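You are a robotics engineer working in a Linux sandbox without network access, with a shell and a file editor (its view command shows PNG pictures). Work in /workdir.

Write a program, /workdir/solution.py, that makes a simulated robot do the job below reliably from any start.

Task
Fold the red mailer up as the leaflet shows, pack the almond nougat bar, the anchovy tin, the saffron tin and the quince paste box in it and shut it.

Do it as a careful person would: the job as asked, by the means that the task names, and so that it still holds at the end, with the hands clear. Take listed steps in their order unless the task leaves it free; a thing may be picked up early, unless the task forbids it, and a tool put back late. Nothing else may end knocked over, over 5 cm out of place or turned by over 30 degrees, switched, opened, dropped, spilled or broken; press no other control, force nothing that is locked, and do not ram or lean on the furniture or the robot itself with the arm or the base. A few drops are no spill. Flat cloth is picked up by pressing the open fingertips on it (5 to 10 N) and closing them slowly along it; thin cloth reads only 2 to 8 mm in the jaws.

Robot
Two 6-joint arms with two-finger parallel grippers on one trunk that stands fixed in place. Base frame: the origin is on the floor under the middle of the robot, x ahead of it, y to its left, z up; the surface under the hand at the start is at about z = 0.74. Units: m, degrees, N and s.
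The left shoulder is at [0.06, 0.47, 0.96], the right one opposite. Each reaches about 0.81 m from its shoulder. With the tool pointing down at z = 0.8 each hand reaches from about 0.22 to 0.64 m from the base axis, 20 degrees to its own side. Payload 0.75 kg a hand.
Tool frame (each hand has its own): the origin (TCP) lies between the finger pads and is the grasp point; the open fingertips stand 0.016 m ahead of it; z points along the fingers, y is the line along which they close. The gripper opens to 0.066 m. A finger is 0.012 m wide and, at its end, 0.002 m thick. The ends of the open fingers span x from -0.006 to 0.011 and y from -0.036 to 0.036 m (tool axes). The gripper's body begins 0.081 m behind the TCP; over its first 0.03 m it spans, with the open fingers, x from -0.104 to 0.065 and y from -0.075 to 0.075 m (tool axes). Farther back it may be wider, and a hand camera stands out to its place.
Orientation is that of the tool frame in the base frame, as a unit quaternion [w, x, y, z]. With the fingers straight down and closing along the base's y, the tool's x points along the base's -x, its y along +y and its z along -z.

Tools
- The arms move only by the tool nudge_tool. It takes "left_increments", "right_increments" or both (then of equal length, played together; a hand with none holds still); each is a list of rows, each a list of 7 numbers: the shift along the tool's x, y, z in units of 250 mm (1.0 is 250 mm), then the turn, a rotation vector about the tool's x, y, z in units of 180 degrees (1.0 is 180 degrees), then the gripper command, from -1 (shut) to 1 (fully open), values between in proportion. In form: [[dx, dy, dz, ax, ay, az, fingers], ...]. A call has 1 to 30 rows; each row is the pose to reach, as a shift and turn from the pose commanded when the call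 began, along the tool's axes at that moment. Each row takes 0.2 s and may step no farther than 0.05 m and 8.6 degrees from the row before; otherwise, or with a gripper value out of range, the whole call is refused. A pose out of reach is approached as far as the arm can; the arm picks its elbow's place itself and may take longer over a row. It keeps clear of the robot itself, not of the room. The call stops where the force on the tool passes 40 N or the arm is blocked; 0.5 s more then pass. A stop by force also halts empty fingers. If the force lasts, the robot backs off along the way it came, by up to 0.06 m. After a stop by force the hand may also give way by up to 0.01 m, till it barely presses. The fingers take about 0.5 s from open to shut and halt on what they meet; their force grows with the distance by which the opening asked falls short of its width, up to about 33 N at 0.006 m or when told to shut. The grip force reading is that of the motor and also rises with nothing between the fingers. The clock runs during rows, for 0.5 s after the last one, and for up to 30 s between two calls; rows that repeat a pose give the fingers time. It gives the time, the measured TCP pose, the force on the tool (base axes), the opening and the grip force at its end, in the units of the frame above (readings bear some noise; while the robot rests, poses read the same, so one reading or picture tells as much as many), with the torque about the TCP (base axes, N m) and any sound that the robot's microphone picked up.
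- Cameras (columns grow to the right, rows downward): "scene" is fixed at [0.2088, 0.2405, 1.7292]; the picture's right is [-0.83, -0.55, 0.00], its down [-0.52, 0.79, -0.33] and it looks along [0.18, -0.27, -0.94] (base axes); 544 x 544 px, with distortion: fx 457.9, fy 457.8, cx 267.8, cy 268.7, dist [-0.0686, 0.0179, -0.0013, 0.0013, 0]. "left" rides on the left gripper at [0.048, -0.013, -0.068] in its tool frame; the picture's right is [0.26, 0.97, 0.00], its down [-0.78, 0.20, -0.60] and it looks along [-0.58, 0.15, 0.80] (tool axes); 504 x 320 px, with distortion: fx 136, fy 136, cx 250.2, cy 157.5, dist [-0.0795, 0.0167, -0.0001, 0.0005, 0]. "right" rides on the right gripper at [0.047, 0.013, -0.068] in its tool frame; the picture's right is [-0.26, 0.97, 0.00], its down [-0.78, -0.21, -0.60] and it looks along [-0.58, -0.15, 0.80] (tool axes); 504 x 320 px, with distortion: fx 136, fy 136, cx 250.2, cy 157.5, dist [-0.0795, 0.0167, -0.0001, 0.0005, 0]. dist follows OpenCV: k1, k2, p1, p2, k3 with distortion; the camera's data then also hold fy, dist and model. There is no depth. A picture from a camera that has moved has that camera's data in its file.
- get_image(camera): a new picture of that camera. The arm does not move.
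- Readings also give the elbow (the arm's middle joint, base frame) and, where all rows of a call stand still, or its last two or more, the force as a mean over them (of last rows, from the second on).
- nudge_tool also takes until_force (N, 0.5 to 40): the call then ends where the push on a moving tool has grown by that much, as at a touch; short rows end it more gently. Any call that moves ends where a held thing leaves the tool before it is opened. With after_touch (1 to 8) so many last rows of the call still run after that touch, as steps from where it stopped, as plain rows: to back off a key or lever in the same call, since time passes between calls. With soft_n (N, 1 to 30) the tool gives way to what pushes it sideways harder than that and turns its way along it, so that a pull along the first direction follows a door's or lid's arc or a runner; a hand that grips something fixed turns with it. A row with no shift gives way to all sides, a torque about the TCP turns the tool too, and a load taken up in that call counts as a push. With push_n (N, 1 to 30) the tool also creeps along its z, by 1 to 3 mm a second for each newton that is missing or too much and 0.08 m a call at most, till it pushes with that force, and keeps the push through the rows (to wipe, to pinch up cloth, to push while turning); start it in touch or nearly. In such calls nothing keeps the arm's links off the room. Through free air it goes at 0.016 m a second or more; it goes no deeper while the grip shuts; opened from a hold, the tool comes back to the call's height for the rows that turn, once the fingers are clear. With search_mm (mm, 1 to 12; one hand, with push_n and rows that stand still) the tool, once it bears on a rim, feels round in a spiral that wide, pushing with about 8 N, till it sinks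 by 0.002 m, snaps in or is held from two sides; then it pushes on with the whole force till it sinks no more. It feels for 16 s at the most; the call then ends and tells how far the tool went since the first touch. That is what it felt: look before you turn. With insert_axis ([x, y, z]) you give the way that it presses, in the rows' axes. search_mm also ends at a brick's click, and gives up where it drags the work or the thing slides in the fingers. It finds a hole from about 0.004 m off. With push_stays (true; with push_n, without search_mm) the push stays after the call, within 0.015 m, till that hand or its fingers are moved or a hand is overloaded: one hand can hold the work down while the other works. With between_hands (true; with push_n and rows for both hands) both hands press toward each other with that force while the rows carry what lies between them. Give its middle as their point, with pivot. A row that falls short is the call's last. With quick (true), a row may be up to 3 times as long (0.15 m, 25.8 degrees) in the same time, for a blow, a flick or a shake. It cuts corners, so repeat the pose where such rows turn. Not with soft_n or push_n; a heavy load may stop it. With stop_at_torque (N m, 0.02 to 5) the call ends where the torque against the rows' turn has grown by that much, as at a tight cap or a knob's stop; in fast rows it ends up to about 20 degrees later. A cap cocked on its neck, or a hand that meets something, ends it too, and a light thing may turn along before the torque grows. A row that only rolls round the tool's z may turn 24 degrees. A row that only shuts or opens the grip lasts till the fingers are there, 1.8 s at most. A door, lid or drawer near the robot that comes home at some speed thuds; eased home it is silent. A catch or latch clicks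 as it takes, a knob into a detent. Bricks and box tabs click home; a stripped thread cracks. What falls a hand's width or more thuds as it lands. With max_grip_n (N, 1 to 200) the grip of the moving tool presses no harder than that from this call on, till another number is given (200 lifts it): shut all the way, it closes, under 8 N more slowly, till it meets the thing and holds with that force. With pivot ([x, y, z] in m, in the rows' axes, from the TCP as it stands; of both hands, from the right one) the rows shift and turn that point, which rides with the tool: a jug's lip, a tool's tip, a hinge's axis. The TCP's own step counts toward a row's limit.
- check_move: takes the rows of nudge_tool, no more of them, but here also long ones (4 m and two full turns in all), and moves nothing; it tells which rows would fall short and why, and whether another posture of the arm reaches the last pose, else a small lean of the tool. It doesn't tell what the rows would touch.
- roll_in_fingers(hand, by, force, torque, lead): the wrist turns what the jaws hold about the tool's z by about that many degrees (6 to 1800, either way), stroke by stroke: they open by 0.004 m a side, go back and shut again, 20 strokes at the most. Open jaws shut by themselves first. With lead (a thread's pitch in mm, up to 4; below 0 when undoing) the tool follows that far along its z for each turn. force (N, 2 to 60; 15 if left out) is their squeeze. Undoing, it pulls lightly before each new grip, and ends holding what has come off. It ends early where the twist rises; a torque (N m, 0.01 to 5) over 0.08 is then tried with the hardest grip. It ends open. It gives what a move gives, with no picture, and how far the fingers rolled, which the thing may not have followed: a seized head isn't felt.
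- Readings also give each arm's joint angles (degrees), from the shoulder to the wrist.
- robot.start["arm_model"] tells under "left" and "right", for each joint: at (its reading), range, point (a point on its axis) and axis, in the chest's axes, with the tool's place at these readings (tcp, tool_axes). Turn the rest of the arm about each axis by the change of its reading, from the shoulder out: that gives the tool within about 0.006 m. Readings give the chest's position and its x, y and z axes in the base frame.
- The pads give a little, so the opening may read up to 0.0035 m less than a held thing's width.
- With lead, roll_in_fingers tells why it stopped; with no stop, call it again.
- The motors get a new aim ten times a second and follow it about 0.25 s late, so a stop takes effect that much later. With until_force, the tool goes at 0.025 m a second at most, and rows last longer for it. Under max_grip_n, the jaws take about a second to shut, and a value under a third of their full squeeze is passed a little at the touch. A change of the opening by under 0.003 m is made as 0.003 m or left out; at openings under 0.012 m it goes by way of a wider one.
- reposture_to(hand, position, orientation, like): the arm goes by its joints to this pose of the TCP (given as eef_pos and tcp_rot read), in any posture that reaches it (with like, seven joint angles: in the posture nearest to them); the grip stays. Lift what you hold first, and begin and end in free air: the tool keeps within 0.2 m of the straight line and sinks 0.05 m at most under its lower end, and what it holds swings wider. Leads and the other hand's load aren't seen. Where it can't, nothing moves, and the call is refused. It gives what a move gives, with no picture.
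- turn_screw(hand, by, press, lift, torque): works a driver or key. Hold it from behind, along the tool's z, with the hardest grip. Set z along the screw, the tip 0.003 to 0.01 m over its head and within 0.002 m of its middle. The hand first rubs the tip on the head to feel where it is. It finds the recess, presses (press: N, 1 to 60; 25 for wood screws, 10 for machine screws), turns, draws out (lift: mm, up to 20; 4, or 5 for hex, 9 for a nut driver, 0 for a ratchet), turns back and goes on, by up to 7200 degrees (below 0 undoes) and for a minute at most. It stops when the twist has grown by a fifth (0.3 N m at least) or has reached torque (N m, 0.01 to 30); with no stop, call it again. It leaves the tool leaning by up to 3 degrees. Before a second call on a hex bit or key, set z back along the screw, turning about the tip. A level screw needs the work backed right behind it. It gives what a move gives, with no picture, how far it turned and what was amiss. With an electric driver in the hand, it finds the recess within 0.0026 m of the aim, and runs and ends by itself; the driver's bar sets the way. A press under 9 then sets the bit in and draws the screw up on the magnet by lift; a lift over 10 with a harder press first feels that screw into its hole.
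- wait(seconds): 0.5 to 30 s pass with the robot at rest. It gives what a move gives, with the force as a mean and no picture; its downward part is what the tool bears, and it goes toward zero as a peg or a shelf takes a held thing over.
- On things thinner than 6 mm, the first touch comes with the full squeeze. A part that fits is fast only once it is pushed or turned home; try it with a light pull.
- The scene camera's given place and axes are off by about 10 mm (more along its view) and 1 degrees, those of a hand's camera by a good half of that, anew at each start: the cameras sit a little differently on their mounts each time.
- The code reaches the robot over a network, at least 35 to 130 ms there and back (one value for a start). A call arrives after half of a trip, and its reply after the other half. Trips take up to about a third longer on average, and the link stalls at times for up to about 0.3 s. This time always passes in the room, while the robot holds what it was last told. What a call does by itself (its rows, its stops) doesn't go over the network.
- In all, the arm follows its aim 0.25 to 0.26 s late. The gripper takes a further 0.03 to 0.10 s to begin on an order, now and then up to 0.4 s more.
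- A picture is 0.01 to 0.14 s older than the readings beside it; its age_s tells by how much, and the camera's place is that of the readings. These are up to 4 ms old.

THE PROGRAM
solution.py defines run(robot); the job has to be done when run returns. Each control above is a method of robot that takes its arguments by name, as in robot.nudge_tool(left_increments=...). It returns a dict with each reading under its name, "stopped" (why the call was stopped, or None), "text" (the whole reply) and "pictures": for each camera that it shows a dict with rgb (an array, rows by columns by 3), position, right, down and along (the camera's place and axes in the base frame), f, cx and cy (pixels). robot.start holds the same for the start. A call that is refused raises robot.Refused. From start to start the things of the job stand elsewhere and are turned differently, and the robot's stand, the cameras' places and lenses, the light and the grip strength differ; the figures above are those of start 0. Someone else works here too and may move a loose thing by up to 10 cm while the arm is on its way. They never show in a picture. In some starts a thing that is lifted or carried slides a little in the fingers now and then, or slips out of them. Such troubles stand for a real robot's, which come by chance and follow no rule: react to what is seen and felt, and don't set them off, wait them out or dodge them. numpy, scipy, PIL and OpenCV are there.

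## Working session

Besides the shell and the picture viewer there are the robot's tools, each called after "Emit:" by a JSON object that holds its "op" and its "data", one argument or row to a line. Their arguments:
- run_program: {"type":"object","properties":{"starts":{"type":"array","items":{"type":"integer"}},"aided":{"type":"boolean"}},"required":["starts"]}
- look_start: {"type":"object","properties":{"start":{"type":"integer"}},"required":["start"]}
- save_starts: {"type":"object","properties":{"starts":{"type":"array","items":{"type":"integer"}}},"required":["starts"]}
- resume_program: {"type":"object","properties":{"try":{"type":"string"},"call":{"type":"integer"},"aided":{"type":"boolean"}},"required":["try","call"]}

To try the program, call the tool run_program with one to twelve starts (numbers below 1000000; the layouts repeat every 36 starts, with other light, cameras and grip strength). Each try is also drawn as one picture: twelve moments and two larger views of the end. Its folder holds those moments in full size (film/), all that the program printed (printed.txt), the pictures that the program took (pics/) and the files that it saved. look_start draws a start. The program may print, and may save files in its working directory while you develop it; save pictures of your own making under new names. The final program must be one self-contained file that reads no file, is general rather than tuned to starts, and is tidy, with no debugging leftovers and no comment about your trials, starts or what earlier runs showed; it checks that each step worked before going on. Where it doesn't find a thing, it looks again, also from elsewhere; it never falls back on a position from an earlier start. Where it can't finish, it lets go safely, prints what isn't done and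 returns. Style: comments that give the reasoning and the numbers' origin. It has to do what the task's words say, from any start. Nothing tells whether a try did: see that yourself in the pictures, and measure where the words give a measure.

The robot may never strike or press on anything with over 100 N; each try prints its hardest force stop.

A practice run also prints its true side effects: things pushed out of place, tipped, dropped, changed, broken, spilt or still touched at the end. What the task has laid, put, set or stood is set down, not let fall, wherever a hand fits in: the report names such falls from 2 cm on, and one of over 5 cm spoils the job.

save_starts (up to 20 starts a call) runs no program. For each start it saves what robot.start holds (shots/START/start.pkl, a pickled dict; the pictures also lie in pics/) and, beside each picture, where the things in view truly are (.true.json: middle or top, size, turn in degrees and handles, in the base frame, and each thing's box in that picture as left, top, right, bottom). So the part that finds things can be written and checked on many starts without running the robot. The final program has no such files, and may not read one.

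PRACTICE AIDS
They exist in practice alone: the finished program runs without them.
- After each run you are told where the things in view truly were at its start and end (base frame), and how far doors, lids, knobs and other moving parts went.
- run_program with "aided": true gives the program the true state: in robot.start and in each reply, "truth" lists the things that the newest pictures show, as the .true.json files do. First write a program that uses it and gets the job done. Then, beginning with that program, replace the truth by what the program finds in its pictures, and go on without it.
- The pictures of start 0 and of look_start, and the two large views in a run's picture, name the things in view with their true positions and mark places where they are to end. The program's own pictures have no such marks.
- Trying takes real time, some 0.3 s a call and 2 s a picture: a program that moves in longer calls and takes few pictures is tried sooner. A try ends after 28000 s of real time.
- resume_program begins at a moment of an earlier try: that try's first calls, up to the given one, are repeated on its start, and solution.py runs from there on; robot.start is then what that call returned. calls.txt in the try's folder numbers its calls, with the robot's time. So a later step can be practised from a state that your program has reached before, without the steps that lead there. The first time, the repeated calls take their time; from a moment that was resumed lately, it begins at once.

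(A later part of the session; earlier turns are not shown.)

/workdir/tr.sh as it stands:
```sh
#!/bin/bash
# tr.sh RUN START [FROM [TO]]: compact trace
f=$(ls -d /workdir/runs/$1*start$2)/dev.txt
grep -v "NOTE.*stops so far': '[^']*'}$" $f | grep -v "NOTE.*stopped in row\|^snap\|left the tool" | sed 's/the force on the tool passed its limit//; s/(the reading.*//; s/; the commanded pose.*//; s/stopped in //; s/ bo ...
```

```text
truly, at the start (base frame, m): red mailer middle [0.29, 0.251, 0.741], turned -80.0 degrees; almond nougat bar middle [0.301, -0.044, 0.752], turned 23.0 degrees; red mailer inside top [0.294, 0.252, 0.743], turned -80.0 degrees; anchovy tin middle [0.332, -0.116, 0.752], turned 23.0 degrees; saffron tin middle [0.333, -0.224, 0.752], turned 113.0 degrees; quince paste box middle [0.41, -0.191, 0.752], turned 113.0 degrees; black treats tray middle [0.34, -0.134, 0.746], turned 23.0 degrees; red mailer right back ear middle [0.396, 0.147, 0.741], turned to 0.0 degrees (shut 90.0, open 0.0); red mailer right inner wall middle [0.323, 0.062, 0.741], turned to 0.0 degrees (shut 90.0, open 0.0); red mailer back wall middle [0.377, 0.266, 0.741], turned to -0.0 degrees (shut 90.0, open 0.0); red mailer right outer wall middle [0.312, 0.126, 0.741], turned to -0.0 degrees (shut 90.0, open 0.0); red mailer right lid wing middle [0.482, 0.174, 0.741], turned to 0.0 degrees (shut 90.0, open 0.0); red mailer right wall top middle [0.318, 0.094, 0.741], turned to 0.0 degrees (shut 90.0, open 0.0); red mailer lid middle [0.462, 0.281, 0.741], turned to -0.0 degrees (shut 90.0, open 0.0); red mailer right front ear middle [0.226, 0.117, 0.741], turned to -0.0 degrees (shut 90.0, open 0.0); red mailer front wall middle [0.204, 0.236, 0.741], turned to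 0.0 degrees (shut 90.0, open 0.0)
truly, at the end (base frame, m): red mailer left wall top middle [0.338, 0.257, 0.8], turned to 81.6 degrees (shut 90.0, open 0.0); red mailer left outer wall middle [0.339, 0.26, 0.771], turned to 89.6 degrees (shut 90.0, open 0.0); red mailer left inner wall middle [0.338, 0.253, 0.772], turned to 97.6 degrees (shut 90.0, open 0.0); red mailer lid middle [0.333, 0.162, 0.797], turned to 91.1 degrees (shut 90.0, open 0.0); red mailer front wall middle [0.273, 0.166, 0.77], turned to 89.2 degrees (shut 90.0, open 0.0); red mailer tuck flap middle [0.276, 0.166, 0.769], turned to 88.5 degrees (shut 90.0, open 0.0); red mailer back wall middle [0.39, 0.158, 0.771], turned to 91.2 degrees (shut 90.0, open 0.0); black treats tray middle [0.34, -0.135, 0.746], turned 23.0 degrees; red mailer right wall top middle [0.326, 0.067, 0.8], turned to 80.2 degrees (shut 90.0, open 0.0); red mailer right inner wall middle [0.326, 0.071, 0.772], turned to 99.0 degrees (shut 90.0, open 0.0); red mailer right outer wall middle [0.326, 0.064, 0.771], turned to 89.6 degrees (shut 90.0, open 0.0)
truly, parts that move: red mailer right back ear turns from 90 (shut) to 0 (open) degrees: 0 at the start, -13.4 to 164.1 on the way, 89.5 at the end; red mailer right inner wall turns from 90 (shut) to 0 (open) degrees: 0 at the start, 0 to 108.7 on the way, 99 at the end; red mailer back wall turns from 90 (shut) to 0 (open) degrees: -0 at the start, -0.1 to 147.8 on the way, 91.2 at the end; red mailer right outer wall turns from 90 (shut) to 0 (open) degrees: -0 at the start, -0.6 to 90.5 on the way, 89.6 at the end; red mailer right lid wing turns from 90 (shut) to 0 (open) degrees: 0 at the start, 0 to 164.4 on the way, 93.3 at the end; red mailer right wall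 top turns from 90 (shut) to 0 (open) degrees: 0 at the start, -0.2 to 99.3 on the way, 80.2 at the end; red mailer lid turns from 90 (shut) to 0 (open) degrees: -0 at the start, -88.1 to 91.1 on the way, 91.1 at the end; red mailer right front ear turns from 90 (shut) to 0 (open) degrees: -0 at the start, -14.3 to 164.6 on the way, 89.5 at the end
packing the saffron tin: the held thing left the tool (injected)
packing the quince paste box: the held thing left the tool (injected)
done

start 188: the program ran to its end; ended at 1118 s after 514 calls; force stops 0; side effects: none; picture: runs/055_start188/film.png
truly, at the start (base frame, m): red mailer middle [0.314, 0.217, 0.741], turned -92.0 degrees; almond nougat bar middle [0.572, -0.152, 0.752], turned -58.0 degrees; red mailer inside top [0.318, 0.217, 0.743], turned -92.0 degrees; anchovy tin middle [0.506, -0.194, 0.752], turned -58.0 degrees; saffron tin middle [0.399, -0.211, 0.752], turned 32.0 degrees; quince paste box middle [0.443, -0.282, 0.752], turned 32.0 degrees; red mailer right outer wall middle [0.308, 0.089, 0.741], turned to -0.0 degrees (shut 90.0, open 0.0); red mailer right wall top middle [0.307, 0.057, 0.741], turned to 0.0 degrees (shut 90.0, open 0.0); red mailer right back ear middle [0.395, 0.092, 0.741], turned to 0.0 degrees (shut 90.0, open 0.0); red mailer right inner wall middle [0.306, 0.025, 0.741], turned to 0.0 degrees (shut 90.0, open 0.0); red mailer right front ear middle [0.222, 0.099, 0.741], turned to -0.0 degrees (shut 90.0, open 0.0); red mailer back wall middle [0.402, 0.213, 0.741], turned to -0.0 degrees (shut 90.0, open 0.0); red mailer right lid wing middle [0.485, 0.101, 0.741], turned to 0.0 degrees (shut 90.0, open 0.0); red mailer front wall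 middle [0.226, 0.22, 0.741], turned to 0.0 degrees (shut 90.0, open 0.0); black treats tray middle [0.489, -0.204, 0.746], turned -58.0 degrees; red mailer lid middle [0.488, 0.209, 0.741], turned to -0.0 degrees (shut 90.0, open 0.0)
truly, at the end (base frame, m): red mailer inside top [0.332, 0.059, 0.743], turned -94.0 degrees; red mailer left wall top middle [0.334, 0.155, 0.8], turned to 80.5 degrees (shut 90.0, open 0.0); red mailer left outer wall middle [0.334, 0.158, 0.771], turned to 89.6 degrees (shut 90.0, open 0.0); red mailer left inner wall middle [0.334, 0.151, 0.772], turned to 98.7 degrees (shut 90.0, open 0.0); red mailer left lid wing middle [0.333, 0.144, 0.776], turned to 95.6 degrees (shut 90.0, open 0.0); black treats tray middle [0.489, -0.204, 0.746], turned -58.0 degrees; red mailer lid middle [0.328, 0.06, 0.797], turned to 91.0 degrees (shut 90.0, open 0.0); red mailer front wall middle [0.268, 0.064, 0.77], turned to 89.2 degrees (shut 90.0, open 0.0); red mailer tuck flap middle [0.271, 0.063, 0.769], turned to 88.5 degrees (shut 90.0, open 0.0); red mailer right wall top middle [0.321, -0.035, 0.8], turned to 80.3 degrees (shut 90.0, open 0.0); red mailer back wall middle [0.386, 0.056, 0.771], turned to 91.3 degrees (shut 90.0, open 0.0); red mailer right outer wall middle [0.321, -0.039, 0.771], turned to 89.6 degrees (shut 90.0, open 0.0)
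truly, parts that move: red mailer right outer wall turns from 90 (shut) to 0 (open) degrees: -0 at the start, -0.5 to 90.5 on the way, 89.6 at the end; red mailer right wall top turns from 90 (shut) to 0 (open) degrees: 0 at the start, -0.2 to 98.6 on the way, 80.3 at the end; red mailer right back ear turns from 90 (shut) to 0 (open) degrees: 0 at the start, -11.6 to 164.2 on the way, 89.5 at the end; red mailer right inner wall turns from 90 (shut) to 0 (open) degrees: 0 at the start, 0 to 110.5 on the way, 98.9 at the end; red mailer right front ear turns from 90 (shut) to 0 (open) degrees: -0 at the start, -11.1 to 163.8 on the way, 89.5 at the end; red mailer back wall turns from 90 (shut) to 0 (open) degrees: -0 at the start, -0 to 146.5 on the way, 91.3 at the end; red mailer right lid wing turns from 90 (shut) to 0 (open) degrees: 0 at the start, 0 to 168.2 on the way, 95.3 at the end; red mailer front wall turns from 90 (shut) to 0 (open) degrees: 0 at the start, -0.5 to 146.5 on the way, 89.2 at the end
packing the anchovy tin: the held thing left the tool (injected)
packing the quince paste box: the quince paste box isn't where it was
packing the almond nougat bar: the held thing left the tool (injected)
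done

start 194: the program ran to its end; ended at 1102 s after 506 calls; force stops 0; side effects: almond nougat bar was let fall 3 cm into its place; picture: runs/055_start194/film.png
truly, at the start (base frame, m): red mailer middle [0.292, 0.162, 0.741], turned -102.0 degrees; almond nougat bar middle [0.42, -0.375, 0.752], turned -170.0 degrees; red mailer inside top [0.296, 0.162, 0.743], turned -102.0 degrees; anchovy tin middle [0.407, -0.298, 0.752], turned -170.0 degrees; saffron tin middle [0.431, -0.192, 0.752], turned -80.0 degrees; quince paste box middle [0.348, -0.207, 0.752], turned -80.0 degrees; black treats tray middle [0.403, -0.278, 0.746], turned -170.0 degrees; red mailer right back ear middle [0.352, 0.026, 0.741], turned to 0.0 degrees (shut 90.0, open 0.0); red mailer right outer wall middle [0.266, 0.038, 0.741], turned to -0.0 degrees (shut 90.0, open 0.0); red mailer right wall top middle [0.259, 0.006, 0.741], turned to 0.0 degrees (shut 90.0, open 0.0); red mailer right lid wing middle [0.442, 0.02, 0.741], turned to 0.0 degrees (shut 90.0, open 0.0); red mailer right inner wall middle [0.252, -0.025, 0.741], turned to 0.0 degrees (shut 90.0, open 0.0); red mailer back wall middle [0.378, 0.144, 0.741], turned to -0.0 degrees (shut 90.0, open 0.0); red mailer lid middle [0.463, 0.126, 0.741], turned to -0.0 degrees (shut 90.0, open 0.0); red mailer right front ear middle [0.182, 0.062, 0.741], turned to -0.0 degrees (shut 90.0, open 0.0); red mailer front wall middle [0.206, 0.181, 0.741], turned to 0.0 degrees (shut 90.0, open 0.0)
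truly, at the end (base frame, m): black treats tray middle [0.403, -0.278, 0.746], turned -170.0 degrees; red mailer left wall top middle [0.35, 0.162, 0.8], turned to 81.8 degrees (shut 90.0, open 0.0); red mailer left outer wall middle [0.35, 0.166, 0.771], turned to 89.6 degrees (shut 90.0, open 0.0); red mailer left inner wall middle [0.35, 0.158, 0.772], turned to 97.4 degrees (shut 90.0, open 0.0); red mailer lid middle [0.342, 0.067, 0.797], turned to 91.0 degrees (shut 90.0, open 0.0); red mailer front wall middle [0.282, 0.072, 0.77], turned to 89.1 degrees (shut 90.0, open 0.0); red mailer tuck flap middle [0.285, 0.072, 0.769], turned to 88.6 degrees (shut 90.0, open 0.0); red mailer right wall top middle [0.334, -0.027, 0.8], turned to 80.3 degrees (shut 90.0, open 0.0); red mailer back wall middle [0.4, 0.062, 0.771], turned to 91.3 degrees (shut 90.0, open 0.0); red mailer right outer wall middle [0.333, -0.031, 0.771], turned to 89.6 degrees (shut 90.0, open 0.0)
truly, parts that move: red mailer right back ear turns from 90 (shut) to 0 (open) degrees: 0 at the start, -10.8 to 164 on the way, 89.5 at the end; red mailer right outer wall turns from 90 (shut) to 0 (open) degrees: -0 at the start, -0.6 to 90.6 on the way, 89.6 at the end; red mailer right wall top turns from 90 (shut) to 0 (open) degrees: 0 at the start, -0.3 to 98.9 on the way, 80.3 at the end; red mailer right lid wing turns from 90 (shut) to 0 (open) degrees: 0 at the start, 0 to 172 on the way, 99.7 at the end; red mailer right inner wall turns from 90 (shut) to 0 (open) degrees: 0 at the start, 0 to 110 on the way, 98.9 at the end; red mailer back wall turns from 90 (shut) to 0 (open) degrees: -0 at the start, -0 to 146 on the way, 91.3 at the end; red mailer lid turns from 90 (shut) to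 0 (open) degrees: -0 at the start, -81.5 to 91 on the way, 91 at the end; red mailer right front ear turns from 90 (shut) to 0 (open) degrees: -0 at the start, -8.9 to 167.2 on the way, 89.5 at the end
packing the saffron tin: stopped in row 1 (right hand): the held thing left the tool; the commanded pose is now the measured one
done

start 196: the program ran to its end; ended at 1072 s after 477 calls; force stops 0; side effects: saffron tin was let fall 3 cm into its place; picture: runs/055_start196/film.png
truly, at the start (base frame, m): red mailer middle [0.344, 0.172, 0.741], turned -75.0 degrees; almond nougat bar middle [0.442, -0.344, 0.752], turned 167.0 degrees; red mailer inside top [0.348, 0.173, 0.743], turned -75.0 degrees; anchovy tin middle [0.459, -0.268, 0.752], turned 167.0 degrees; saffron tin middle [0.523, -0.18, 0.752], turned -103.0 degrees; quince paste box middle [0.441, -0.161, 0.752], turned -103.0 degrees; red mailer right outer wall middle [0.378, 0.049, 0.741], turned to -0.0 degrees (shut 90.0, open 0.0); red mailer right wall top middle [0.387, 0.018, 0.741], turned to 0.0 degrees (shut 90.0, open 0.0); red mailer right front ear middle [0.293, 0.032, 0.741], turned to -0.0 degrees (shut 90.0, open 0.0); red mailer right inner wall middle [0.395, -0.013, 0.741], turned to 0.0 degrees (shut 90.0, open 0.0); red mailer right back ear middle [0.46, 0.078, 0.741], turned to 0.0 degrees (shut 90.0, open 0.0); red mailer front wall middle [0.26, 0.149, 0.741], turned to 0.0 degrees (shut 90.0, open 0.0); black treats tray middle [0.464, -0.248, 0.746], turned 167.0 degrees; red mailer back wall middle [0.429, 0.195, 0.741], turned to -0.0 degrees (shut 90.0, open 0.0); red mailer right lid wing middle [0.542, 0.114, 0.741], turned to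 0.0 degrees (shut 90.0, open 0.0); red mailer lid middle [0.512, 0.218, 0.741], turned to -0.0 degrees (shut 90.0, open 0.0)
truly, at the end (base frame, m): red mailer left wall top middle [0.35, 0.147, 0.8], turned to 83.4 degrees (shut 90.0, open 0.0); black treats tray middle [0.464, -0.248, 0.746], turned 167.0 degrees; red mailer left outer wall middle [0.35, 0.15, 0.771], turned to 89.6 degrees (shut 90.0, open 0.0); red mailer left inner wall middle [0.35, 0.143, 0.772], turned to 95.8 degrees (shut 90.0, open 0.0); red mailer lid middle [0.344, 0.052, 0.797], turned to 91.0 degrees (shut 90.0, open 0.0); red mailer front wall middle [0.285, 0.055, 0.77], turned to 89.1 degrees (shut 90.0, open 0.0); red mailer tuck flap middle [0.288, 0.055, 0.769], turned to 88.6 degrees (shut 90.0, open 0.0); red mailer right wall top middle [0.338, -0.043, 0.8], turned to 81.0 degrees (shut 90.0, open 0.0); red mailer right outer wall middle [0.338, -0.047, 0.771], turned to 89.6 degrees (shut 90.0, open 0.0); red mailer back wall middle [0.402, 0.048, 0.771], turned to 91.3 degrees (shut 90.0, open 0.0); red mailer right inner wall middle [0.338, -0.04, 0.772], turned to 98.2 degrees (shut 90.0, open 0.0)
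truly, parts that move: red mailer right outer wall turns from 90 (shut) to 0 (open) degrees: -0 at the start, -0.6 to 90.5 on the way, 89.6 at the end; red mailer right wall top turns from 90 (shut) to 0 (open) degrees: 0 at the start, -0.2 to 99.3 on the way, 81 at the end; red mailer right front ear turns from 90 (shut) to 0 (open) degrees: -0 at the start, -9.4 to 163.3 on the way, 89.5 at the end; red mailer right inner wall turns from 90 (shut) to 0 (open) degrees: 0 at the start, -0.2 to 110.9 on the way, 98.2 at the end; red mailer right back ear turns from 90 (shut) to 0 (open) degrees: 0 at the start, -11.7 to 166.5 on the way, 89.5 at the end; red mailer front wall turns from 90 (shut) to 0 (open) degrees: 0 at the start, 0 to 145.5 on the way, 89.1 at the end; red mailer back wall turns from 90 (shut) to 0 (open) degrees: -0 at the start, -0.1 to 146.5 on the way, 91.3 at the end; red mailer right lid wing turns from 90 (shut) to 0 (open) degrees: 0 at the start, 0 to 172 on the way, 96.1 at the end
packing the saffron tin: the saffron tin isn't where it was
done

start 201: the program ran to its end; ended at 1239 s after 564 calls; force stops 0; side effects: none; picture: runs/055_start201/film.png
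truly, at the start (base frame, m): red mailer middle [0.29, 0.141, 0.741], turned -103.0 degrees; almond nougat bar middle [0.298, -0.143, 0.752], turned 18.0 degrees; red mailer inside top [0.294, 0.14, 0.743], turned -103.0 degrees; anchovy tin middle [0.323, -0.217, 0.752], turned 18.0 degrees; saffron tin middle [0.314, -0.326, 0.752], turned 108.0 degrees; quince paste box middle [0.394, -0.299, 0.752], turned 108.0 degrees; red mailer right back ear middle [0.347, 0.003, 0.741], turned to 0.0 degrees (shut 90.0, open 0.0); red mailer back wall middle [0.376, 0.121, 0.741], turned to -0.0 degrees (shut 90.0, open 0.0); red mailer right lid wing middle [0.436, -0.005, 0.741], turned to 0.0 degrees (shut 90.0, open 0.0); red mailer right outer wall middle [0.261, 0.017, 0.741], turned to -0.0 degrees (shut 90.0, open 0.0); red mailer right wall top middle [0.253, -0.015, 0.741], turned to 0.0 degrees (shut 90.0, open 0.0); red mailer lid middle [0.46, 0.101, 0.741], turned to -0.0 degrees (shut 90.0, open 0.0); red mailer right inner wall middle [0.246, -0.046, 0.741], turned to 0.0 degrees (shut 90.0, open 0.0); black treats tray middle [0.329, -0.236, 0.746], turned 18.0 degrees; red mailer right front ear middle [0.178, 0.043, 0.741], turned to -0.0 degrees (shut 90.0, open 0.0); red mailer front wall middle [0.205, 0.161, 0.741], turned to 0.0 degrees (shut 90.0, open 0.0)
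truly, at the end (base frame, m): red mailer inside top [0.339, 0.057, 0.743], turned -94.0 degrees; black treats tray middle [0.329, -0.236, 0.746], turned 18.0 degrees; red mailer left wall top middle [0.342, 0.152, 0.8], turned to 81.3 degrees (shut 90.0, open 0.0); red mailer left outer wall middle [0.342, 0.155, 0.771], turned to 89.6 degrees (shut 90.0, open 0.0); red mailer left inner wall middle [0.342, 0.148, 0.772], turned to 97.9 degrees (shut 90.0, open 0.0); red mailer lid middle [0.336, 0.057, 0.797], turned to 91.1 degrees (shut 90.0, open 0.0); red mailer front wall middle [0.276, 0.061, 0.77], turned to 89.2 degrees (shut 90.0, open 0.0); red mailer tuck flap middle [0.279, 0.061, 0.769], turned to 88.5 degrees (shut 90.0, open 0.0); red mailer right wall top middle [0.329, -0.038, 0.8], turned to 82.0 degrees (shut 90.0, open 0.0); red mailer back wall middle [0.394, 0.053, 0.771], turned to 91.2 degrees (shut 90.0, open 0.0); red mailer right outer wall middle [0.329, -0.041, 0.771], turned to 89.6 degrees (shut 90.0, open 0.0)
truly, parts that move: red mailer right back ear turns from 90 (shut) to 0 (open) degrees: 0 at the start, -10.8 to 165.3 on the way, 89.5 at the end; red mailer back wall turns from 90 (shut) to 0 (open) degrees: -0 at the start, -0.2 to 146 on the way, 91.2 at the end; red mailer right lid wing turns from 90 (shut) to 0 (open) degrees: 0 at the start, 0 to 168.7 on the way, 96.8 at the end; red mailer right outer wall turns from 90 (shut) to 0 (open) degrees: -0 at the start, -0.6 to 90.5 on the way, 89.6 at the end; red mailer right wall top turns from 90 (shut) to 0 (open) degrees: 0 at the start, -0.3 to 98.6 on the way, 82 at the end; red mailer lid turns from 90 (shut) to 0 (open) degrees: -0 at the start, -86.7 to 91.1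 on the way, 91.1 at the end; red mailer right inner wall turns from 90 (shut) to 0 (open) degrees: 0 at the start, -0.1 to 112 on the way, 97.2 at the end; red mailer right front ear turns from 90 (shut) to 0 (open) degrees: -0 at the start, -9.3 to 164.9 on the way, 89.5 at the end
packing the almond nougat bar: the held thing left the tool (injected)
packing the almond nougat bar: the almond nougat bar has moved
packing the almond nougat bar: the almond nougat bar has moved
packing the saffron tin: the held thing left the tool (injected)
done

start 204: the program ran to its end; ended at 1095 s after 506 calls; force stops 0; side effects: almond nougat bar was let fall 3 cm into its place; picture: runs/055_start204/film.png
truly, at the start (base frame, m): red mailer middle [0.247, 0.242, 0.741], turned -80.0 degrees; almond nougat bar middle [0.534, -0.242, 0.752], turned -98.0 degrees; red mailer inside top [0.251, 0.243, 0.743], turned -80.0 degrees; anchovy tin middle [0.457, -0.231, 0.752], turned -98.0 degrees; saffron tin middle [0.364, -0.175, 0.752], turned -8.0 degrees; quince paste box middle [0.352, -0.258, 0.752], turned -8.0 degrees; black treats tray middle [0.437, -0.228, 0.746], turned -98.0 degrees; red mailer right back ear middle [0.353, 0.137, 0.741], turned to 0.0 degrees (shut 90.0, open 0.0); red mailer right wall top middle [0.274, 0.085, 0.741], turned to 0.0 degrees (shut 90.0, open 0.0); red mailer right outer wall middle [0.269, 0.117, 0.741], turned to -0.0 degrees (shut 90.0, open 0.0); red mailer right inner wall middle [0.279, 0.053, 0.741], turned to 0.0 degrees (shut 90.0, open 0.0); red mailer right lid wing middle [0.439, 0.165, 0.741], turned to 0.0 degrees (shut 90.0, open 0.0); red mailer back wall middle [0.334, 0.257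, 0.741], turned to -0.0 degrees (shut 90.0, open 0.0); red mailer right front ear middle [0.182, 0.109, 0.741], turned to -0.0 degrees (shut 90.0, open 0.0); red mailer lid middle [0.419, 0.271, 0.741], turned to -0.0 degrees (shut 90.0, open 0.0); red mailer front wall middle [0.161, 0.228, 0.741], turned to 0.0 degrees (shut 90.0, open 0.0)
truly, at the end (base frame, m): red mailer left wall top middle [0.339, 0.151, 0.8], turned to 81.6 degrees (shut 90.0, open 0.0); black treats tray middle [0.437, -0.228, 0.746], turned -98.0 degrees; red mailer left outer wall middle [0.339, 0.154, 0.771], turned to 89.6 degrees (shut 90.0, open 0.0); red mailer left inner wall middle [0.339, 0.147, 0.772], turned to 97.6 degrees (shut 90.0, open 0.0); red mailer left lid wing middle [0.339, 0.141, 0.776], turned to 92.7 degrees (shut 90.0, open 0.0); red mailer lid middle [0.335, 0.055, 0.797], turned to 91.0 degrees (shut 90.0, open 0.0); red mailer front wall middle [0.275, 0.058, 0.77], turned to 89.1 degrees (shut 90.0, open 0.0); red mailer tuck flap middle [0.278, 0.058, 0.769], turned to 88.5 degrees (shut 90.0, open 0.0); red mailer right wall top middle [0.33, -0.04, 0.8], turned to 80.9 degrees (shut 90.0, open 0.0); red mailer back wall middle [0.393, 0.053, 0.771], turned to 91.3 degrees (shut 90.0, open 0.0); red mailer right outer wall middle [0.33, -0.043, 0.771], turned to 89.6 degrees (shut 90.0, open 0.0); red mailer right inner wall middle [0.33, -0.036, 0.772], turned to 98.3 degrees (shut 90.0, open 0.0)
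truly, parts that move: red mailer right back ear turns from 90 (shut) to 0 (open) degrees: 0 at the start, -10.7 to 166.1 on the way, 89.5 at the end; red mailer right wall top turns from 90 (shut) to 0 (open) degrees: 0 at the start, -0.3 to 98.4 on the way, 80.9 at the end; red mailer right outer wall turns from 90 (shut) to 0 (open) degrees: -0 at the start, -0.6 to 90.5 on the way, 89.6 at the end; red mailer right inner wall turns from 90 (shut) to 0 (open) degrees: 0 at the start, -0.1 to 110.6 on the way, 98.3 at the end; red mailer right lid wing turns from 90 (shut) to 0 (open) degrees: 0 at the start, 0 to 167.6 on the way, 96.8 at the end; red mailer back wall turns from 90 (shut) to 0 (open) degrees: -0 at the start, -0.4 to 146 on the way, 91.3 at the end; red mailer right front ear turns from 90 (shut) to 0 (open) degrees: -0 at the start, -10 to 161.9 on the way, 89.5 at the end; red mailer lid turns from 90 (shut) to 0 (open) degrees: -0 at the start, -87 to 91.1 on the way, 91 at the end
packing the saffron tin: the held thing left the tool (injected)
done

start 210: the program ran to its end; ended at 1195 s after 524 calls; force stops 0; side effects: none; picture: runs/055_start210/film.png
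truly, at the start (base frame, m): red mailer middle [0.359, 0.191, 0.741], turned -84.0 degrees; almond nougat bar middle [0.57, -0.118, 0.752], turned -37.0 degrees; red mailer inside top [0.363, 0.191, 0.743], turned -84.0 degrees; anchovy tin middle [0.523, -0.18, 0.752], turned -37.0 degrees; saffron tin middle [0.429, -0.235, 0.752], turned 53.0 degrees; quince paste box middle [0.496, -0.285, 0.752], turned 53.0 degrees; black treats tray middle [0.511, -0.196, 0.746], turned -37.0 degrees; red mailer front wall middle [0.272, 0.182, 0.741], turned to 0.0 degrees (shut 90.0, open 0.0); red mailer right front ear middle [0.286, 0.062, 0.741], turned to -0.0 degrees (shut 90.0, open 0.0); red mailer right outer wall middle [0.373, 0.064, 0.741], turned to -0.0 degrees (shut 90.0, open 0.0); red mailer right wall top middle [0.376, 0.032, 0.741], turned to 0.0 degrees (shut 90.0, open 0.0); red mailer right inner wall middle [0.379, 0.0, 0.741], turned to 0.0 degrees (shut 90.0, open 0.0); red mailer back wall middle [0.447, 0.2, 0.741], turned to -0.0 degrees (shut 90.0, open 0.0); red mailer right back ear middle [0.458, 0.08, 0.741], turned to 0.0 degrees (shut 90.0, open 0.0); red mailer left front ear middle [0.26, 0.302, 0.741], turned to -0.0 degrees (shut 90.0, open 0.0); red mailer left outer wall middle [0.346, 0.318, 0.741], turned to -0.0 degrees (shut 90.0, open 0.0)
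truly, at the end (base frame, m): red mailer middle [0.411, 0.059, 0.741], turned -87.0 degrees; almond nougat bar middle [0.405, 0.036, 0.774], turned 93.0 degrees; red mailer inside top [0.415, 0.059, 0.743], turned -87.0 degrees; anchovy tin middle [0.403, 0.072, 0.751], turned -88.0 degrees; saffron tin middle [0.289, -0.056, 0.766], turned 129.0 degrees; quince paste box middle [0.401, 0.103, 0.768], turned 92.0 degrees; red mailer left lid wing middle [0.41, 0.145, 0.826], turned to 92.1 degrees (shut 90.0, open 0.0); red mailer left wall top middle [0.407, 0.154, 0.8], turned to 80.8 degrees (shut 90.0, open 0.0); red mailer left outer wall middle [0.406, 0.158, 0.771], turned to 89.6 degrees (shut 90.0, open 0.0); red mailer left inner wall middle [0.407, 0.15, 0.772], turned to 98.4 degrees (shut 90.0, open 0.0); red mailer tuck flap middle [0.369, 0.057, 0.866], turned to 81.1 degrees (shut 90.0, open 0.0); red mailer lid middle [0.43, 0.06, 0.841], turned to 44.4 degrees (shut 90.0, open 0.0); red mailer front wall middle [0.352, 0.056, 0.77], turned to 90.6 degrees (shut 90.0, open 0.0); red mailer right wall top middle [0.416, -0.036, 0.8], turned to 82.7 degrees (shut 90.0, open 0.0); red mailer right inner wall middle [0.415, -0.032, 0.772], turned to 96.5 degrees (shut 90.0, open 0.0); red mailer right outer wall middle [0.416, -0.039, 0.771], turned to 89.6 degrees (shut 90.0, open 0.0)
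truly, parts that move: red mailer front wall turns from 90 (shut) to 0 (open) degrees: 0 at the start, -0.1 to 145.8 on the way, 90.6 at the end; red mailer right front ear turns from 90 (shut) to 0 (open) degrees: -0 at the start, -9.7 to 163.6 on the way, 89.5 at the end; red mailer right outer wall turns from 90 (shut) to 0 (open) degrees: -0 at the start, -0.6 to 90.5 on the way, 89.6 at the end; red mailer right wall top turns from 90 (shut) to 0 (open) degrees: 0 at the start, -0.2 to 98.8 on the way, 82.7 at the end; red mailer right inner wall turns from 90 (shut) to 0 (open) degrees: 0 at the start, 0 to 110.2 on the way, 96.5 at the end; red mailer back wall turns from 90 (shut) to 0 (open) degrees: -0 at the start, -0.1 to 146.6 on the way, 90 at the end; red mailer right back ear turns from 90 (shut) to 0 (open) degrees: 0 at the start, -11.7 to 162.8 on the way, 89.5 at the end; red mailer left front ear turns from 90 (shut) to 0 (open) degrees: -0 at the start, -29.7 to 163.8 on the way, 89.5 at the end
packing the anchovy tin: the held thing left the tool (injected)
shutting the lid: the front wall isn't between the fingers

start 212: the program ran to its end; ended at 1092 s after 498 calls; force stops 0; side effects: none; picture: runs/055_start212/film.png
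truly, at the start (base frame, m): red mailer middle [0.405, 0.19, 0.741], turned -81.0 degrees; almond nougat bar middle [0.422, -0.342, 0.752], turned 155.0 degrees; red mailer inside top [0.409, 0.191, 0.743], turned -81.0 degrees; anchovy tin middle [0.455, -0.271, 0.752], turned 155.0 degrees; saffron tin middle [0.536, -0.199, 0.752], turned -115.0 degrees; quince paste box middle [0.46, -0.163, 0.752], turned -115.0 degrees; red mailer right front ear middle [0.338, 0.057, 0.741], turned to -0.0 degrees (shut 90.0, open 0.0); red mailer right outer wall middle [0.425, 0.064, 0.741], turned to -0.0 degrees (shut 90.0, open 0.0); red mailer right wall top middle [0.43, 0.032, 0.741], turned to 0.0 degrees (shut 90.0, open 0.0); red mailer right inner wall middle [0.435, 0.001, 0.741], turned to 0.0 degrees (shut 90.0, open 0.0); red mailer front wall middle [0.319, 0.176, 0.741], turned to 0.0 degrees (shut 90.0, open 0.0); red mailer right back ear middle [0.51, 0.084, 0.741], turned to 0.0 degrees (shut 90.0, open 0.0); red mailer back wall middle [0.493, 0.204, 0.741], turned to -0.0 degrees (shut 90.0, open 0.0); black treats tray middle [0.464, -0.253, 0.746], turned 155.0 degrees; red mailer left front ear middle [0.301, 0.296, 0.741], turned to -0.0 degrees (shut 90.0, open 0.0); red mailer right lid wing middle [0.596, 0.11, 0.741], turned to 0.0 degrees (shut 90.0, open 0.0)
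truly, at the end (base frame, m): red mailer left wall top middle [0.333, 0.153, 0.8], turned to 85.3 degrees (shut 90.0, open 0.0); black treats tray middle [0.464, -0.253, 0.746], turned 155.0 degrees; red mailer left outer wall middle [0.333, 0.157, 0.771], turned to 89.5 degrees (shut 90.0, open 0.0); red mailer left inner wall middle [0.333, 0.15, 0.772], turned to 93.9 degrees (shut 90.0, open 0.0); red mailer left lid wing middle [0.332, 0.144, 0.776], turned to 92.2 degrees (shut 90.0, open 0.0); red mailer lid middle [0.329, 0.058, 0.797], turned to 91.1 degrees (shut 90.0, open 0.0); red mailer front wall middle [0.269, 0.061, 0.77], turned to 89.3 degrees (shut 90.0, open 0.0); red mailer tuck flap middle [0.272, 0.061, 0.769], turned to 88.4 degrees (shut 90.0, open 0.0); red mailer right wall top middle [0.324, -0.037, 0.8], turned to 81.4 degrees (shut 90.0, open 0.0); red mailer back wall middle [0.387, 0.055, 0.771], turned to 91.2 degrees (shut 90.0, open 0.0); red mailer right outer wall middle [0.323, -0.04, 0.771], turned to 89.6 degrees (shut 90.0, open 0.0); red mailer right inner wall middle [0.324, -0.033, 0.772], turned to 97.8 degrees (shut 90.0, open 0.0)
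truly, parts that move: red mailer right front ear turns from 90 (shut) to 0 (open) degrees: -0 at the start, -12.4 to 164.7 on the way, 89.5 at the end; red mailer right outer wall turns from 90 (shut) to 0 (open) degrees: -0 at the start, -0.6 to 90.5 on the way, 89.6 at the end; red mailer right wall top turns from 90 (shut) to 0 (open) degrees: 0 at the start, -0.2 to 99.3 on the way, 81.4 at the end; red mailer right inner wall turns from 90 (shut) to 0 (open) degrees: 0 at the start, -0.7 to 110.7 on the way, 97.8 at the end; red mailer front wall turns from 90 (shut) to 0 (open) degrees: 0 at the start, -0.8 to 147.2 on the way, 89.3 at the end; red mailer right back ear turns from 90 (shut) to 0 (open) degrees: 0 at the start, -15 to 160.3 on the way, 89.5 at the end; red mailer back wall turns from 90 (shut) to 0 (open) degrees: -0 at the start, -0 to 148.5 on the way, 91.2 at the end; red mailer left front ear turns from 90 (shut) to 0 (open) degrees: -0 at the start, -33.3 to 164.5 on the way, 89.5 at the end
packing the almond nougat bar: the held thing left the tool (injected)
packing the quince paste box: the held thing left the tool (injected)
done

start 215: the program ran to its end; ended at 1176 s after 523 calls; force stops 1, the hardest at 40 N; side effects: none; picture: runs/055_start215/film.png
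truly, at the start (base frame, m): red mailer middle [0.391, 0.304, 0.741], turned -89.0 degrees; almond nougat bar middle [0.599, -0.205, 0.752], turned -107.0 degrees; red mailer inside top [0.395, 0.304, 0.743], turned -89.0 degrees; anchovy tin middle [0.525, -0.182, 0.752], turned -107.0 degrees; saffron tin middle [0.442, -0.112, 0.752], turned -17.0 degrees; quince paste box middle [0.417, -0.192, 0.752], turned -17.0 degrees; red mailer right front ear middle [0.307, 0.181, 0.741], turned to -0.0 degrees (shut 90.0, open 0.0); red mailer right outer wall middle [0.394, 0.177, 0.741], turned to -0.0 degrees (shut 90.0, open 0.0); red mailer front wall middle [0.303, 0.302, 0.741], turned to 0.0 degrees (shut 90.0, open 0.0); red mailer right wall top middle [0.395, 0.144, 0.741], turned to 0.0 degrees (shut 90.0, open 0.0); black treats tray middle [0.506, -0.176, 0.746], turned -107.0 degrees; red mailer right inner wall middle [0.395, 0.113, 0.741], turned to 0.0 degrees (shut 90.0, open 0.0); red mailer right back ear middle [0.48, 0.185, 0.741], turned to 0.0 degrees (shut 90.0, open 0.0); red mailer back wall middle [0.479, 0.306, 0.741], turned to -0.0 degrees (shut 90.0, open 0.0); red mailer left front ear middle [0.302, 0.423, 0.741], turned to -0.0 degrees (shut 90.0, open 0.0); red mailer left outer wall middle [0.388, 0.432, 0.741], turned to -0.0 degrees (shut 90.0, open 0.0)
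truly, at the end (base frame, m): red mailer middle [0.346, 0.091, 0.741], turned -93.0 degrees; red mailer inside top [0.35, 0.09, 0.743], turned -93.0 degrees; anchovy tin middle [0.344, 0.055, 0.768], turned -94.0 degrees; saffron tin middle [0.345, 0.038, 0.785], turned -92.0 degrees; quince paste box middle [0.345, 0.138, 0.768], turned -95.0 degrees; red mailer left lid wing middle [0.355, 0.176, 0.832], turned to 92.2 degrees (shut 90.0, open 0.0); red mailer left wall top middle [0.351, 0.186, 0.8], turned to 80.9 degrees (shut 90.0, open 0.0); red mailer left front ear middle [0.317, 0.187, 0.77], turned to 89.5 degrees (shut 90.0, open 0.0); red mailer left outer wall middle [0.351, 0.189, 0.771], turned to 89.6 degrees (shut 90.0, open 0.0); red mailer left inner wall middle [0.35, 0.182, 0.772], turned to 98.3 degrees (shut 90.0, open 0.0); red mailer tuck flap middle [0.31, 0.092, 0.877], turned to 81.1 degrees (shut 90.0, open 0.0); red mailer lid middle [0.368, 0.09, 0.844], turned to 37.3 degrees (shut 90.0, open 0.0); red mailer front wall middle [0.287, 0.094, 0.77], turned to 89.3 degrees (shut 90.0, open 0.0); black treats tray middle [0.506, -0.176, 0.746], turned -107.0 degrees; red mailer right lid wing middle [0.346, 0.003, 0.832], turned to 88.3 degrees (shut 90.0, open 0.0)
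truly, parts that move: red mailer right front ear turns from 90 (shut) to 0 (open) degrees: -0 at the start, -12.3 to 162.2 on the way, 89.5 at the end; red mailer right outer wall turns from 90 (shut) to 0 (open) degrees: -0 at the start, -0.6 to 90.5 on the way, 89.6 at the end; red mailer front wall turns from 90 (shut) to 0 (open) degrees: 0 at the start, -0.9 to 147.2 on the way, 89.3 at the end; red mailer right wall top turns from 90 (shut) to 0 (open) degrees: 0 at the start, -0.2 to 98.1 on the way, 81.9 at the end; red mailer right inner wall turns from 90 (shut) to 0 (open) degrees: 0 at the start, 0 to 111.1 on the way, 98.2 at the end; red mailer right back ear turns from 90 (shut) to 0 (open) degrees: 0 at the start, -12.8 to 163.5 on the way, 89.5 at the end; red mailer back wall turns from 90 (shut) to 0 (open) degrees: -0 at the start, -0.4 to 147.1 on the way, 91.2 at the end; red mailer left front ear turns from 90 (shut) to 0 (open) degrees: -0 at the start, -33.8 to 163.9 on the way, 89.5 at the end
packing the quince paste box: the held thing left the tool (injected)
shutting the lid: stopped in row 4 (left hand): the force on the tool passed its limit at 40 N (the readings are from after the stop); the commanded pose is now the measured one
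done
```

```bash
cd /workdir; rm -rf p_055; cp -r p p_055; for s in 183 184 185 186 188 194 196 201 204 212; do echo "== $s"; grep -h "DROP" runs/055_start$s/dev.txt | cut -c1-200; done; for s in 210 215; do echo "=== $s"; ./tr.sh 055 $s | grep -v "hold_down\|peel" | tail -42 | cut -c1-260; done
```

```text
== 183
  #365 DROP almond nougat bar leg 1 0.17 from [ 0.445 -0.344  0.797] to [0.444, -0.353, 0.763] 149.0 tilt 16
  #413 DROP saffron tin leg 1 0.80 from [ 0.373 -0.149  0.797] to [0.377, -0.149, 0.748] -97.0 tilt 0
== 184
  #366 DROP anchovy tin leg 1 0.55 from [ 0.375 -0.159  0.798] to [0.379, -0.162, 0.76] 108.0 tilt 8
  #414 DROP saffron tin leg 1 0.11 from [ 0.517 -0.176  0.797] to [0.517, -0.171, 0.752] -134.0 tilt 0
== 185
  #394 DROP anchovy tin leg 4 0.88 from [0.348 0.055 0.798] to [0.343, 0.055, 0.768] 87.0 tilt 0
  #412 DROP saffron tin leg 1 0.20 from [ 0.507 -0.312  0.797] to [0.517, -0.305, 0.752] 146.0 tilt 0
== 186
  #441 DROP saffron tin leg 4 0.79 from [0.341 0.117 0.789] to [0.338, 0.106, 0.748] 111.0 tilt 0
  #491 DROP quince paste box leg 1 0.21 from [ 0.405 -0.125  0.799] to [0.396, -0.132, 0.752] 107.0 tilt 0
== 188
  #346 DROP anchovy tin leg 1 0.49 from [ 0.421 -0.164  0.797] to [0.411, -0.157, 0.764] -72.0 tilt 11
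  #454 DROP almond nougat bar leg 1 0.86 from [ 0.357 -0.133  0.824] to [0.35, -0.131, 0.757] -91.0 tilt 7
== 194
  #390 DROP almond nougat bar leg 4 0.67 from [0.348 0.058 0.796] to [0.34, 0.064, 0.751] -94.0 tilt 0
== 196
  #392 DROP saffron tin leg 4 0.18 from [0.343 0.021 0.832] to [0.331, 0.004, 0.785] -103.0 tilt 0
  #447 DROP quince paste box leg 4 0.42 from [0.349 0.087 0.827] to [0.359, 0.083, 0.785] -95.0 tilt 0
== 201
  #390 DROP almond nougat bar leg 1 0.57 from [ 0.317 -0.135  0.797] to [0.313, -0.141, 0.765] 56.0 tilt 4
  #484 DROP saffron tin leg 1 0.16 from [ 0.316 -0.289  0.797] to [0.314, -0.293, 0.752] 105.0 tilt 0
== 204
  #387 DROP almond nougat bar leg 4 0.54 from [0.347 0.06  0.804] to [0.344, 0.051, 0.751] -94.0 tilt 0
  #425 DROP saffron tin leg 1 0.12 from [ 0.36  -0.164  0.797] to [0.358, -0.17, 0.752] 2.0 tilt 0
== 212
  #346 DROP almond nougat bar leg 1 0.25 from [ 0.4   -0.291  0.797] to [0.397, -0.294, 0.764] 138.0 tilt 16
  #418 DROP quince paste box leg 3 0.33 from [ 0.332 -0.062  0.838] to [0.324, -0.108, 0.748] 89.0 tilt 180
=== 210
 >405 look_over_table saffron tin 
  #412 tray 0.91 at 0.516 -0.199 52 err 5 -3 -1 z [0.74, 0.753] tilt 0
  #412 almond 0.90 at 0.578 -0.116 144 err 8 2 1 
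  #412 quince 0.96 at 0.505 -0.285 52 err 9 0 -1 
  #412 saffron 0.49 at 0.322 -0.048 96 err 6 12 10 z [0.74, 0.792] tilt 90
  #412 saffron 0.48 at 0.325 -0.060 112 err 9 0 26 z [0.74, 0.792] tilt 90
  #419 tray 0.90 at 0.510 -0.200 52 err -1 -4 -1 z [0.74, 0.753] tilt 0
  #419 almond 0.93 at 0.580 -0.117 140 err 10 1 -3 
  #419 quince 0.98 at 0.504 -0.286 52 err 8 -1 -1 
  #419 saffron 0.35 at 0.159 -0.412 20 err -157 -352 -66 z [0.74, 0.792] tilt 90
  #419 saffron 0.40 at 0.592 -0.139 144 err 276 -79 58 z [0.74, 0.792] tilt 90
  #426 tray 0.87 at 0.511 -0.206 52 err 0 -10 -1 z [0.74, 0.753] tilt 0
  #426 almond 0.71 at 0.575 -0.117 144 err 5 1 1 
  #426 quince 0.84 at 0.502 -0.285 52 err 6 0 -1 
  #426 saffron 0.55 at 0.330 -0.004 84 err 14 56 -2 z [0.74, 0.792] tilt 90
  #426 saffron 0.57 at 0.327 -0.028 84 err 11 32 -2 z [0.74, 0.792] tilt 90
#426 pack_in quince paste t=1003
  #430 quince 0.96 at 0.502 -0.285 52 err 6 0 -1 
  #432 quince 0.95 at 0.502 -0.287 52 err 6 -2 -1 
  #439 carry 0.342 0.057 -5 err 7 2 0 ag 0.77 
  #445 quince 0.97 at 0.350 0.092 84 err 6 1 -2 z [0.76, 0.777] tilt 0
#446 pack_in almond nougat bar t=1040
  #450 almond 0.76 at 0.579 -0.119 144 err 9 -1 1 
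  #452 almond 0.72 at 0.580 -0.123 144 err 10 -5 1 
  #459 carry 0.352 0.055 1 err 7 2 1 ag 0.65 back 90/90, lid -53/-52, tuck 67/83
  #465 almond 0.64 at 0.352 0.059 88 err 2 17 -4 z [0.751, 0.811] tilt 19
  #465 almond 0.64 at 0.352 0.059 88 err 2 17 -4 z [0.751, 0.811] tilt 19
#466 close_up t=1074
  #487 survey 0.347 0.058 2 err 6 -1 0 ag 0.59 back 91/90, lid 40/42, tuck 81/80, RW 94/96
#487 close_up t=1124
  #498 survey 0.361 0.060 3 err 6 -1 -1 ag 0.63 lid 43/45, RW 90/96
#498 close_up t=1147
  #509 survey 0.377 0.061 2 err 5 -1 1 ag 0.60 lid 45/47, RW 88/96, RR 83/80
#509 close_up t=1169
 >509 drag [0.35, 0.055, -5.0] 
  #512 drag 0.377 0.060 3 err 7 -1 -1 ag 0.75 RW 88/96, RI 97/100
  FAILED 514 Failed("the front wall isn't between the fingers") ['close_up:1841', 'bring_to:1788', 'drag:1146', 'check_clamp:1043']
#514 recover t=1182
  #521 survey 0.411 0.059 3 err 7 1 -1 ag 0.64 
  #524 survey 0.411 0.059 3 err 6 1 -1 ag 0.65 RW 89/95
RESULT limit ('close_up',) t 1194.7
real 5533 cpu 145
=== 215
  #385 anchovy 0.46 at 0.342 0.079 92 err 5 52 6 z [0.76, 0.828] tilt 32
  #385 quince 0.97 at 0.421 -0.188 164 err 4 4 1 
  #385 saffron 0.78 at 0.444 -0.107 164 err 2 5 1 
  #392 tray 0.89 at 0.504 -0.181 164 err -2 -5 1 z [0.74, 0.753] tilt 0
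  #392 anchovy 0.64 at 0.351 0.120 92 err 14 93 6 z [0.76, 0.828] tilt 32
  #392 quince 0.96 at 0.420 -0.190 164 err 3 2 1 
  #392 saffron 0.88 at 0.444 -0.108 160 err 2 4 -3 
#392 pack_in saffron tin t=940
  #397 saffron 0.89 at 0.444 -0.110 164 err 2 2 1 
  #399 saffron 0.87 at 0.446 -0.110 164 err 4 2 1 
  #406 carry 0.344 0.090 -4 err 2 1 1 ag 0.75 
  #412 saffron 0.71 at 0.339 0.059 88 err -2 5 1 z [0.777, 0.793] tilt 0
#413 pack_in quince paste t=977
  #417 quince 0.94 at 0.422 -0.191 164 err 5 1 1 
  #419 quince 0.91 at 0.424 -0.192 164 err 7 0 1 
  #427 DROP quince paste leg 1 0.12 from [ 0.411 -0.181  0.799] to [0.407, -0.181, 0.752] -27.0 tilt 0
#427 recover t=1000
 >427 put_back 
  #434 survey 0.344 0.090 -4 err 2 -1 1 ag 0.76 
#434 pack_in quince paste t=1014
 >434 look_over_table quince paste 
  #441 tray 0.86 at 0.502 -0.172 164 err -4 4 1 z [0.74, 0.753] tilt 0
  #441 quince 0.96 at 0.409 -0.177 152 err 2 4 -1 
  #445 quince 0.95 at 0.410 -0.180 152 err 3 1 -1 
  #447 quince 0.92 at 0.411 -0.180 152 err 4 1 -1 
  #454 carry 0.344 0.090 -4 err 2 2 0 ag 0.76 
  #460 quince 0.67 at 0.347 0.119 88 err -2 -7 1 z [0.759, 0.796] tilt 18
#461 pack_in quince paste t=1063
  #465 quince 0.80 at 0.347 0.121 88 err -2 -5 1 z [0.759, 0.796] tilt 18
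  #467 quince 0.63 at 0.348 0.110 88 err -1 -16 1 z [0.759, 0.796] tilt 18
  #474 carry 0.344 0.090 -4 err -0 1 0 ag 0.73 
  #480 quince 0.81 at 0.341 0.125 84 err -2 -11 0 z [0.76, 0.777] tilt 0
#481 close_up t=1090
  STOP 497 row 4 (left hand):  at 40 N 
  FAILED 497 Failed('row 4 (left hand):  at 40 N 
#497 recover t=1132
  #506 survey 0.343 0.090 -4 err 1 1 1 ag 0.67 lid 32/33, RW 88/95
#506 close_up t=1143
  #517 survey 0.346 0.091 -3 err -1 -1 0 ag 0.60 back 91/90, lid 37/88, tuck 81/90, RW 88/95
#517 finish t=1164
RESULT [] t 1176.0
real 5340 cpu 133
```

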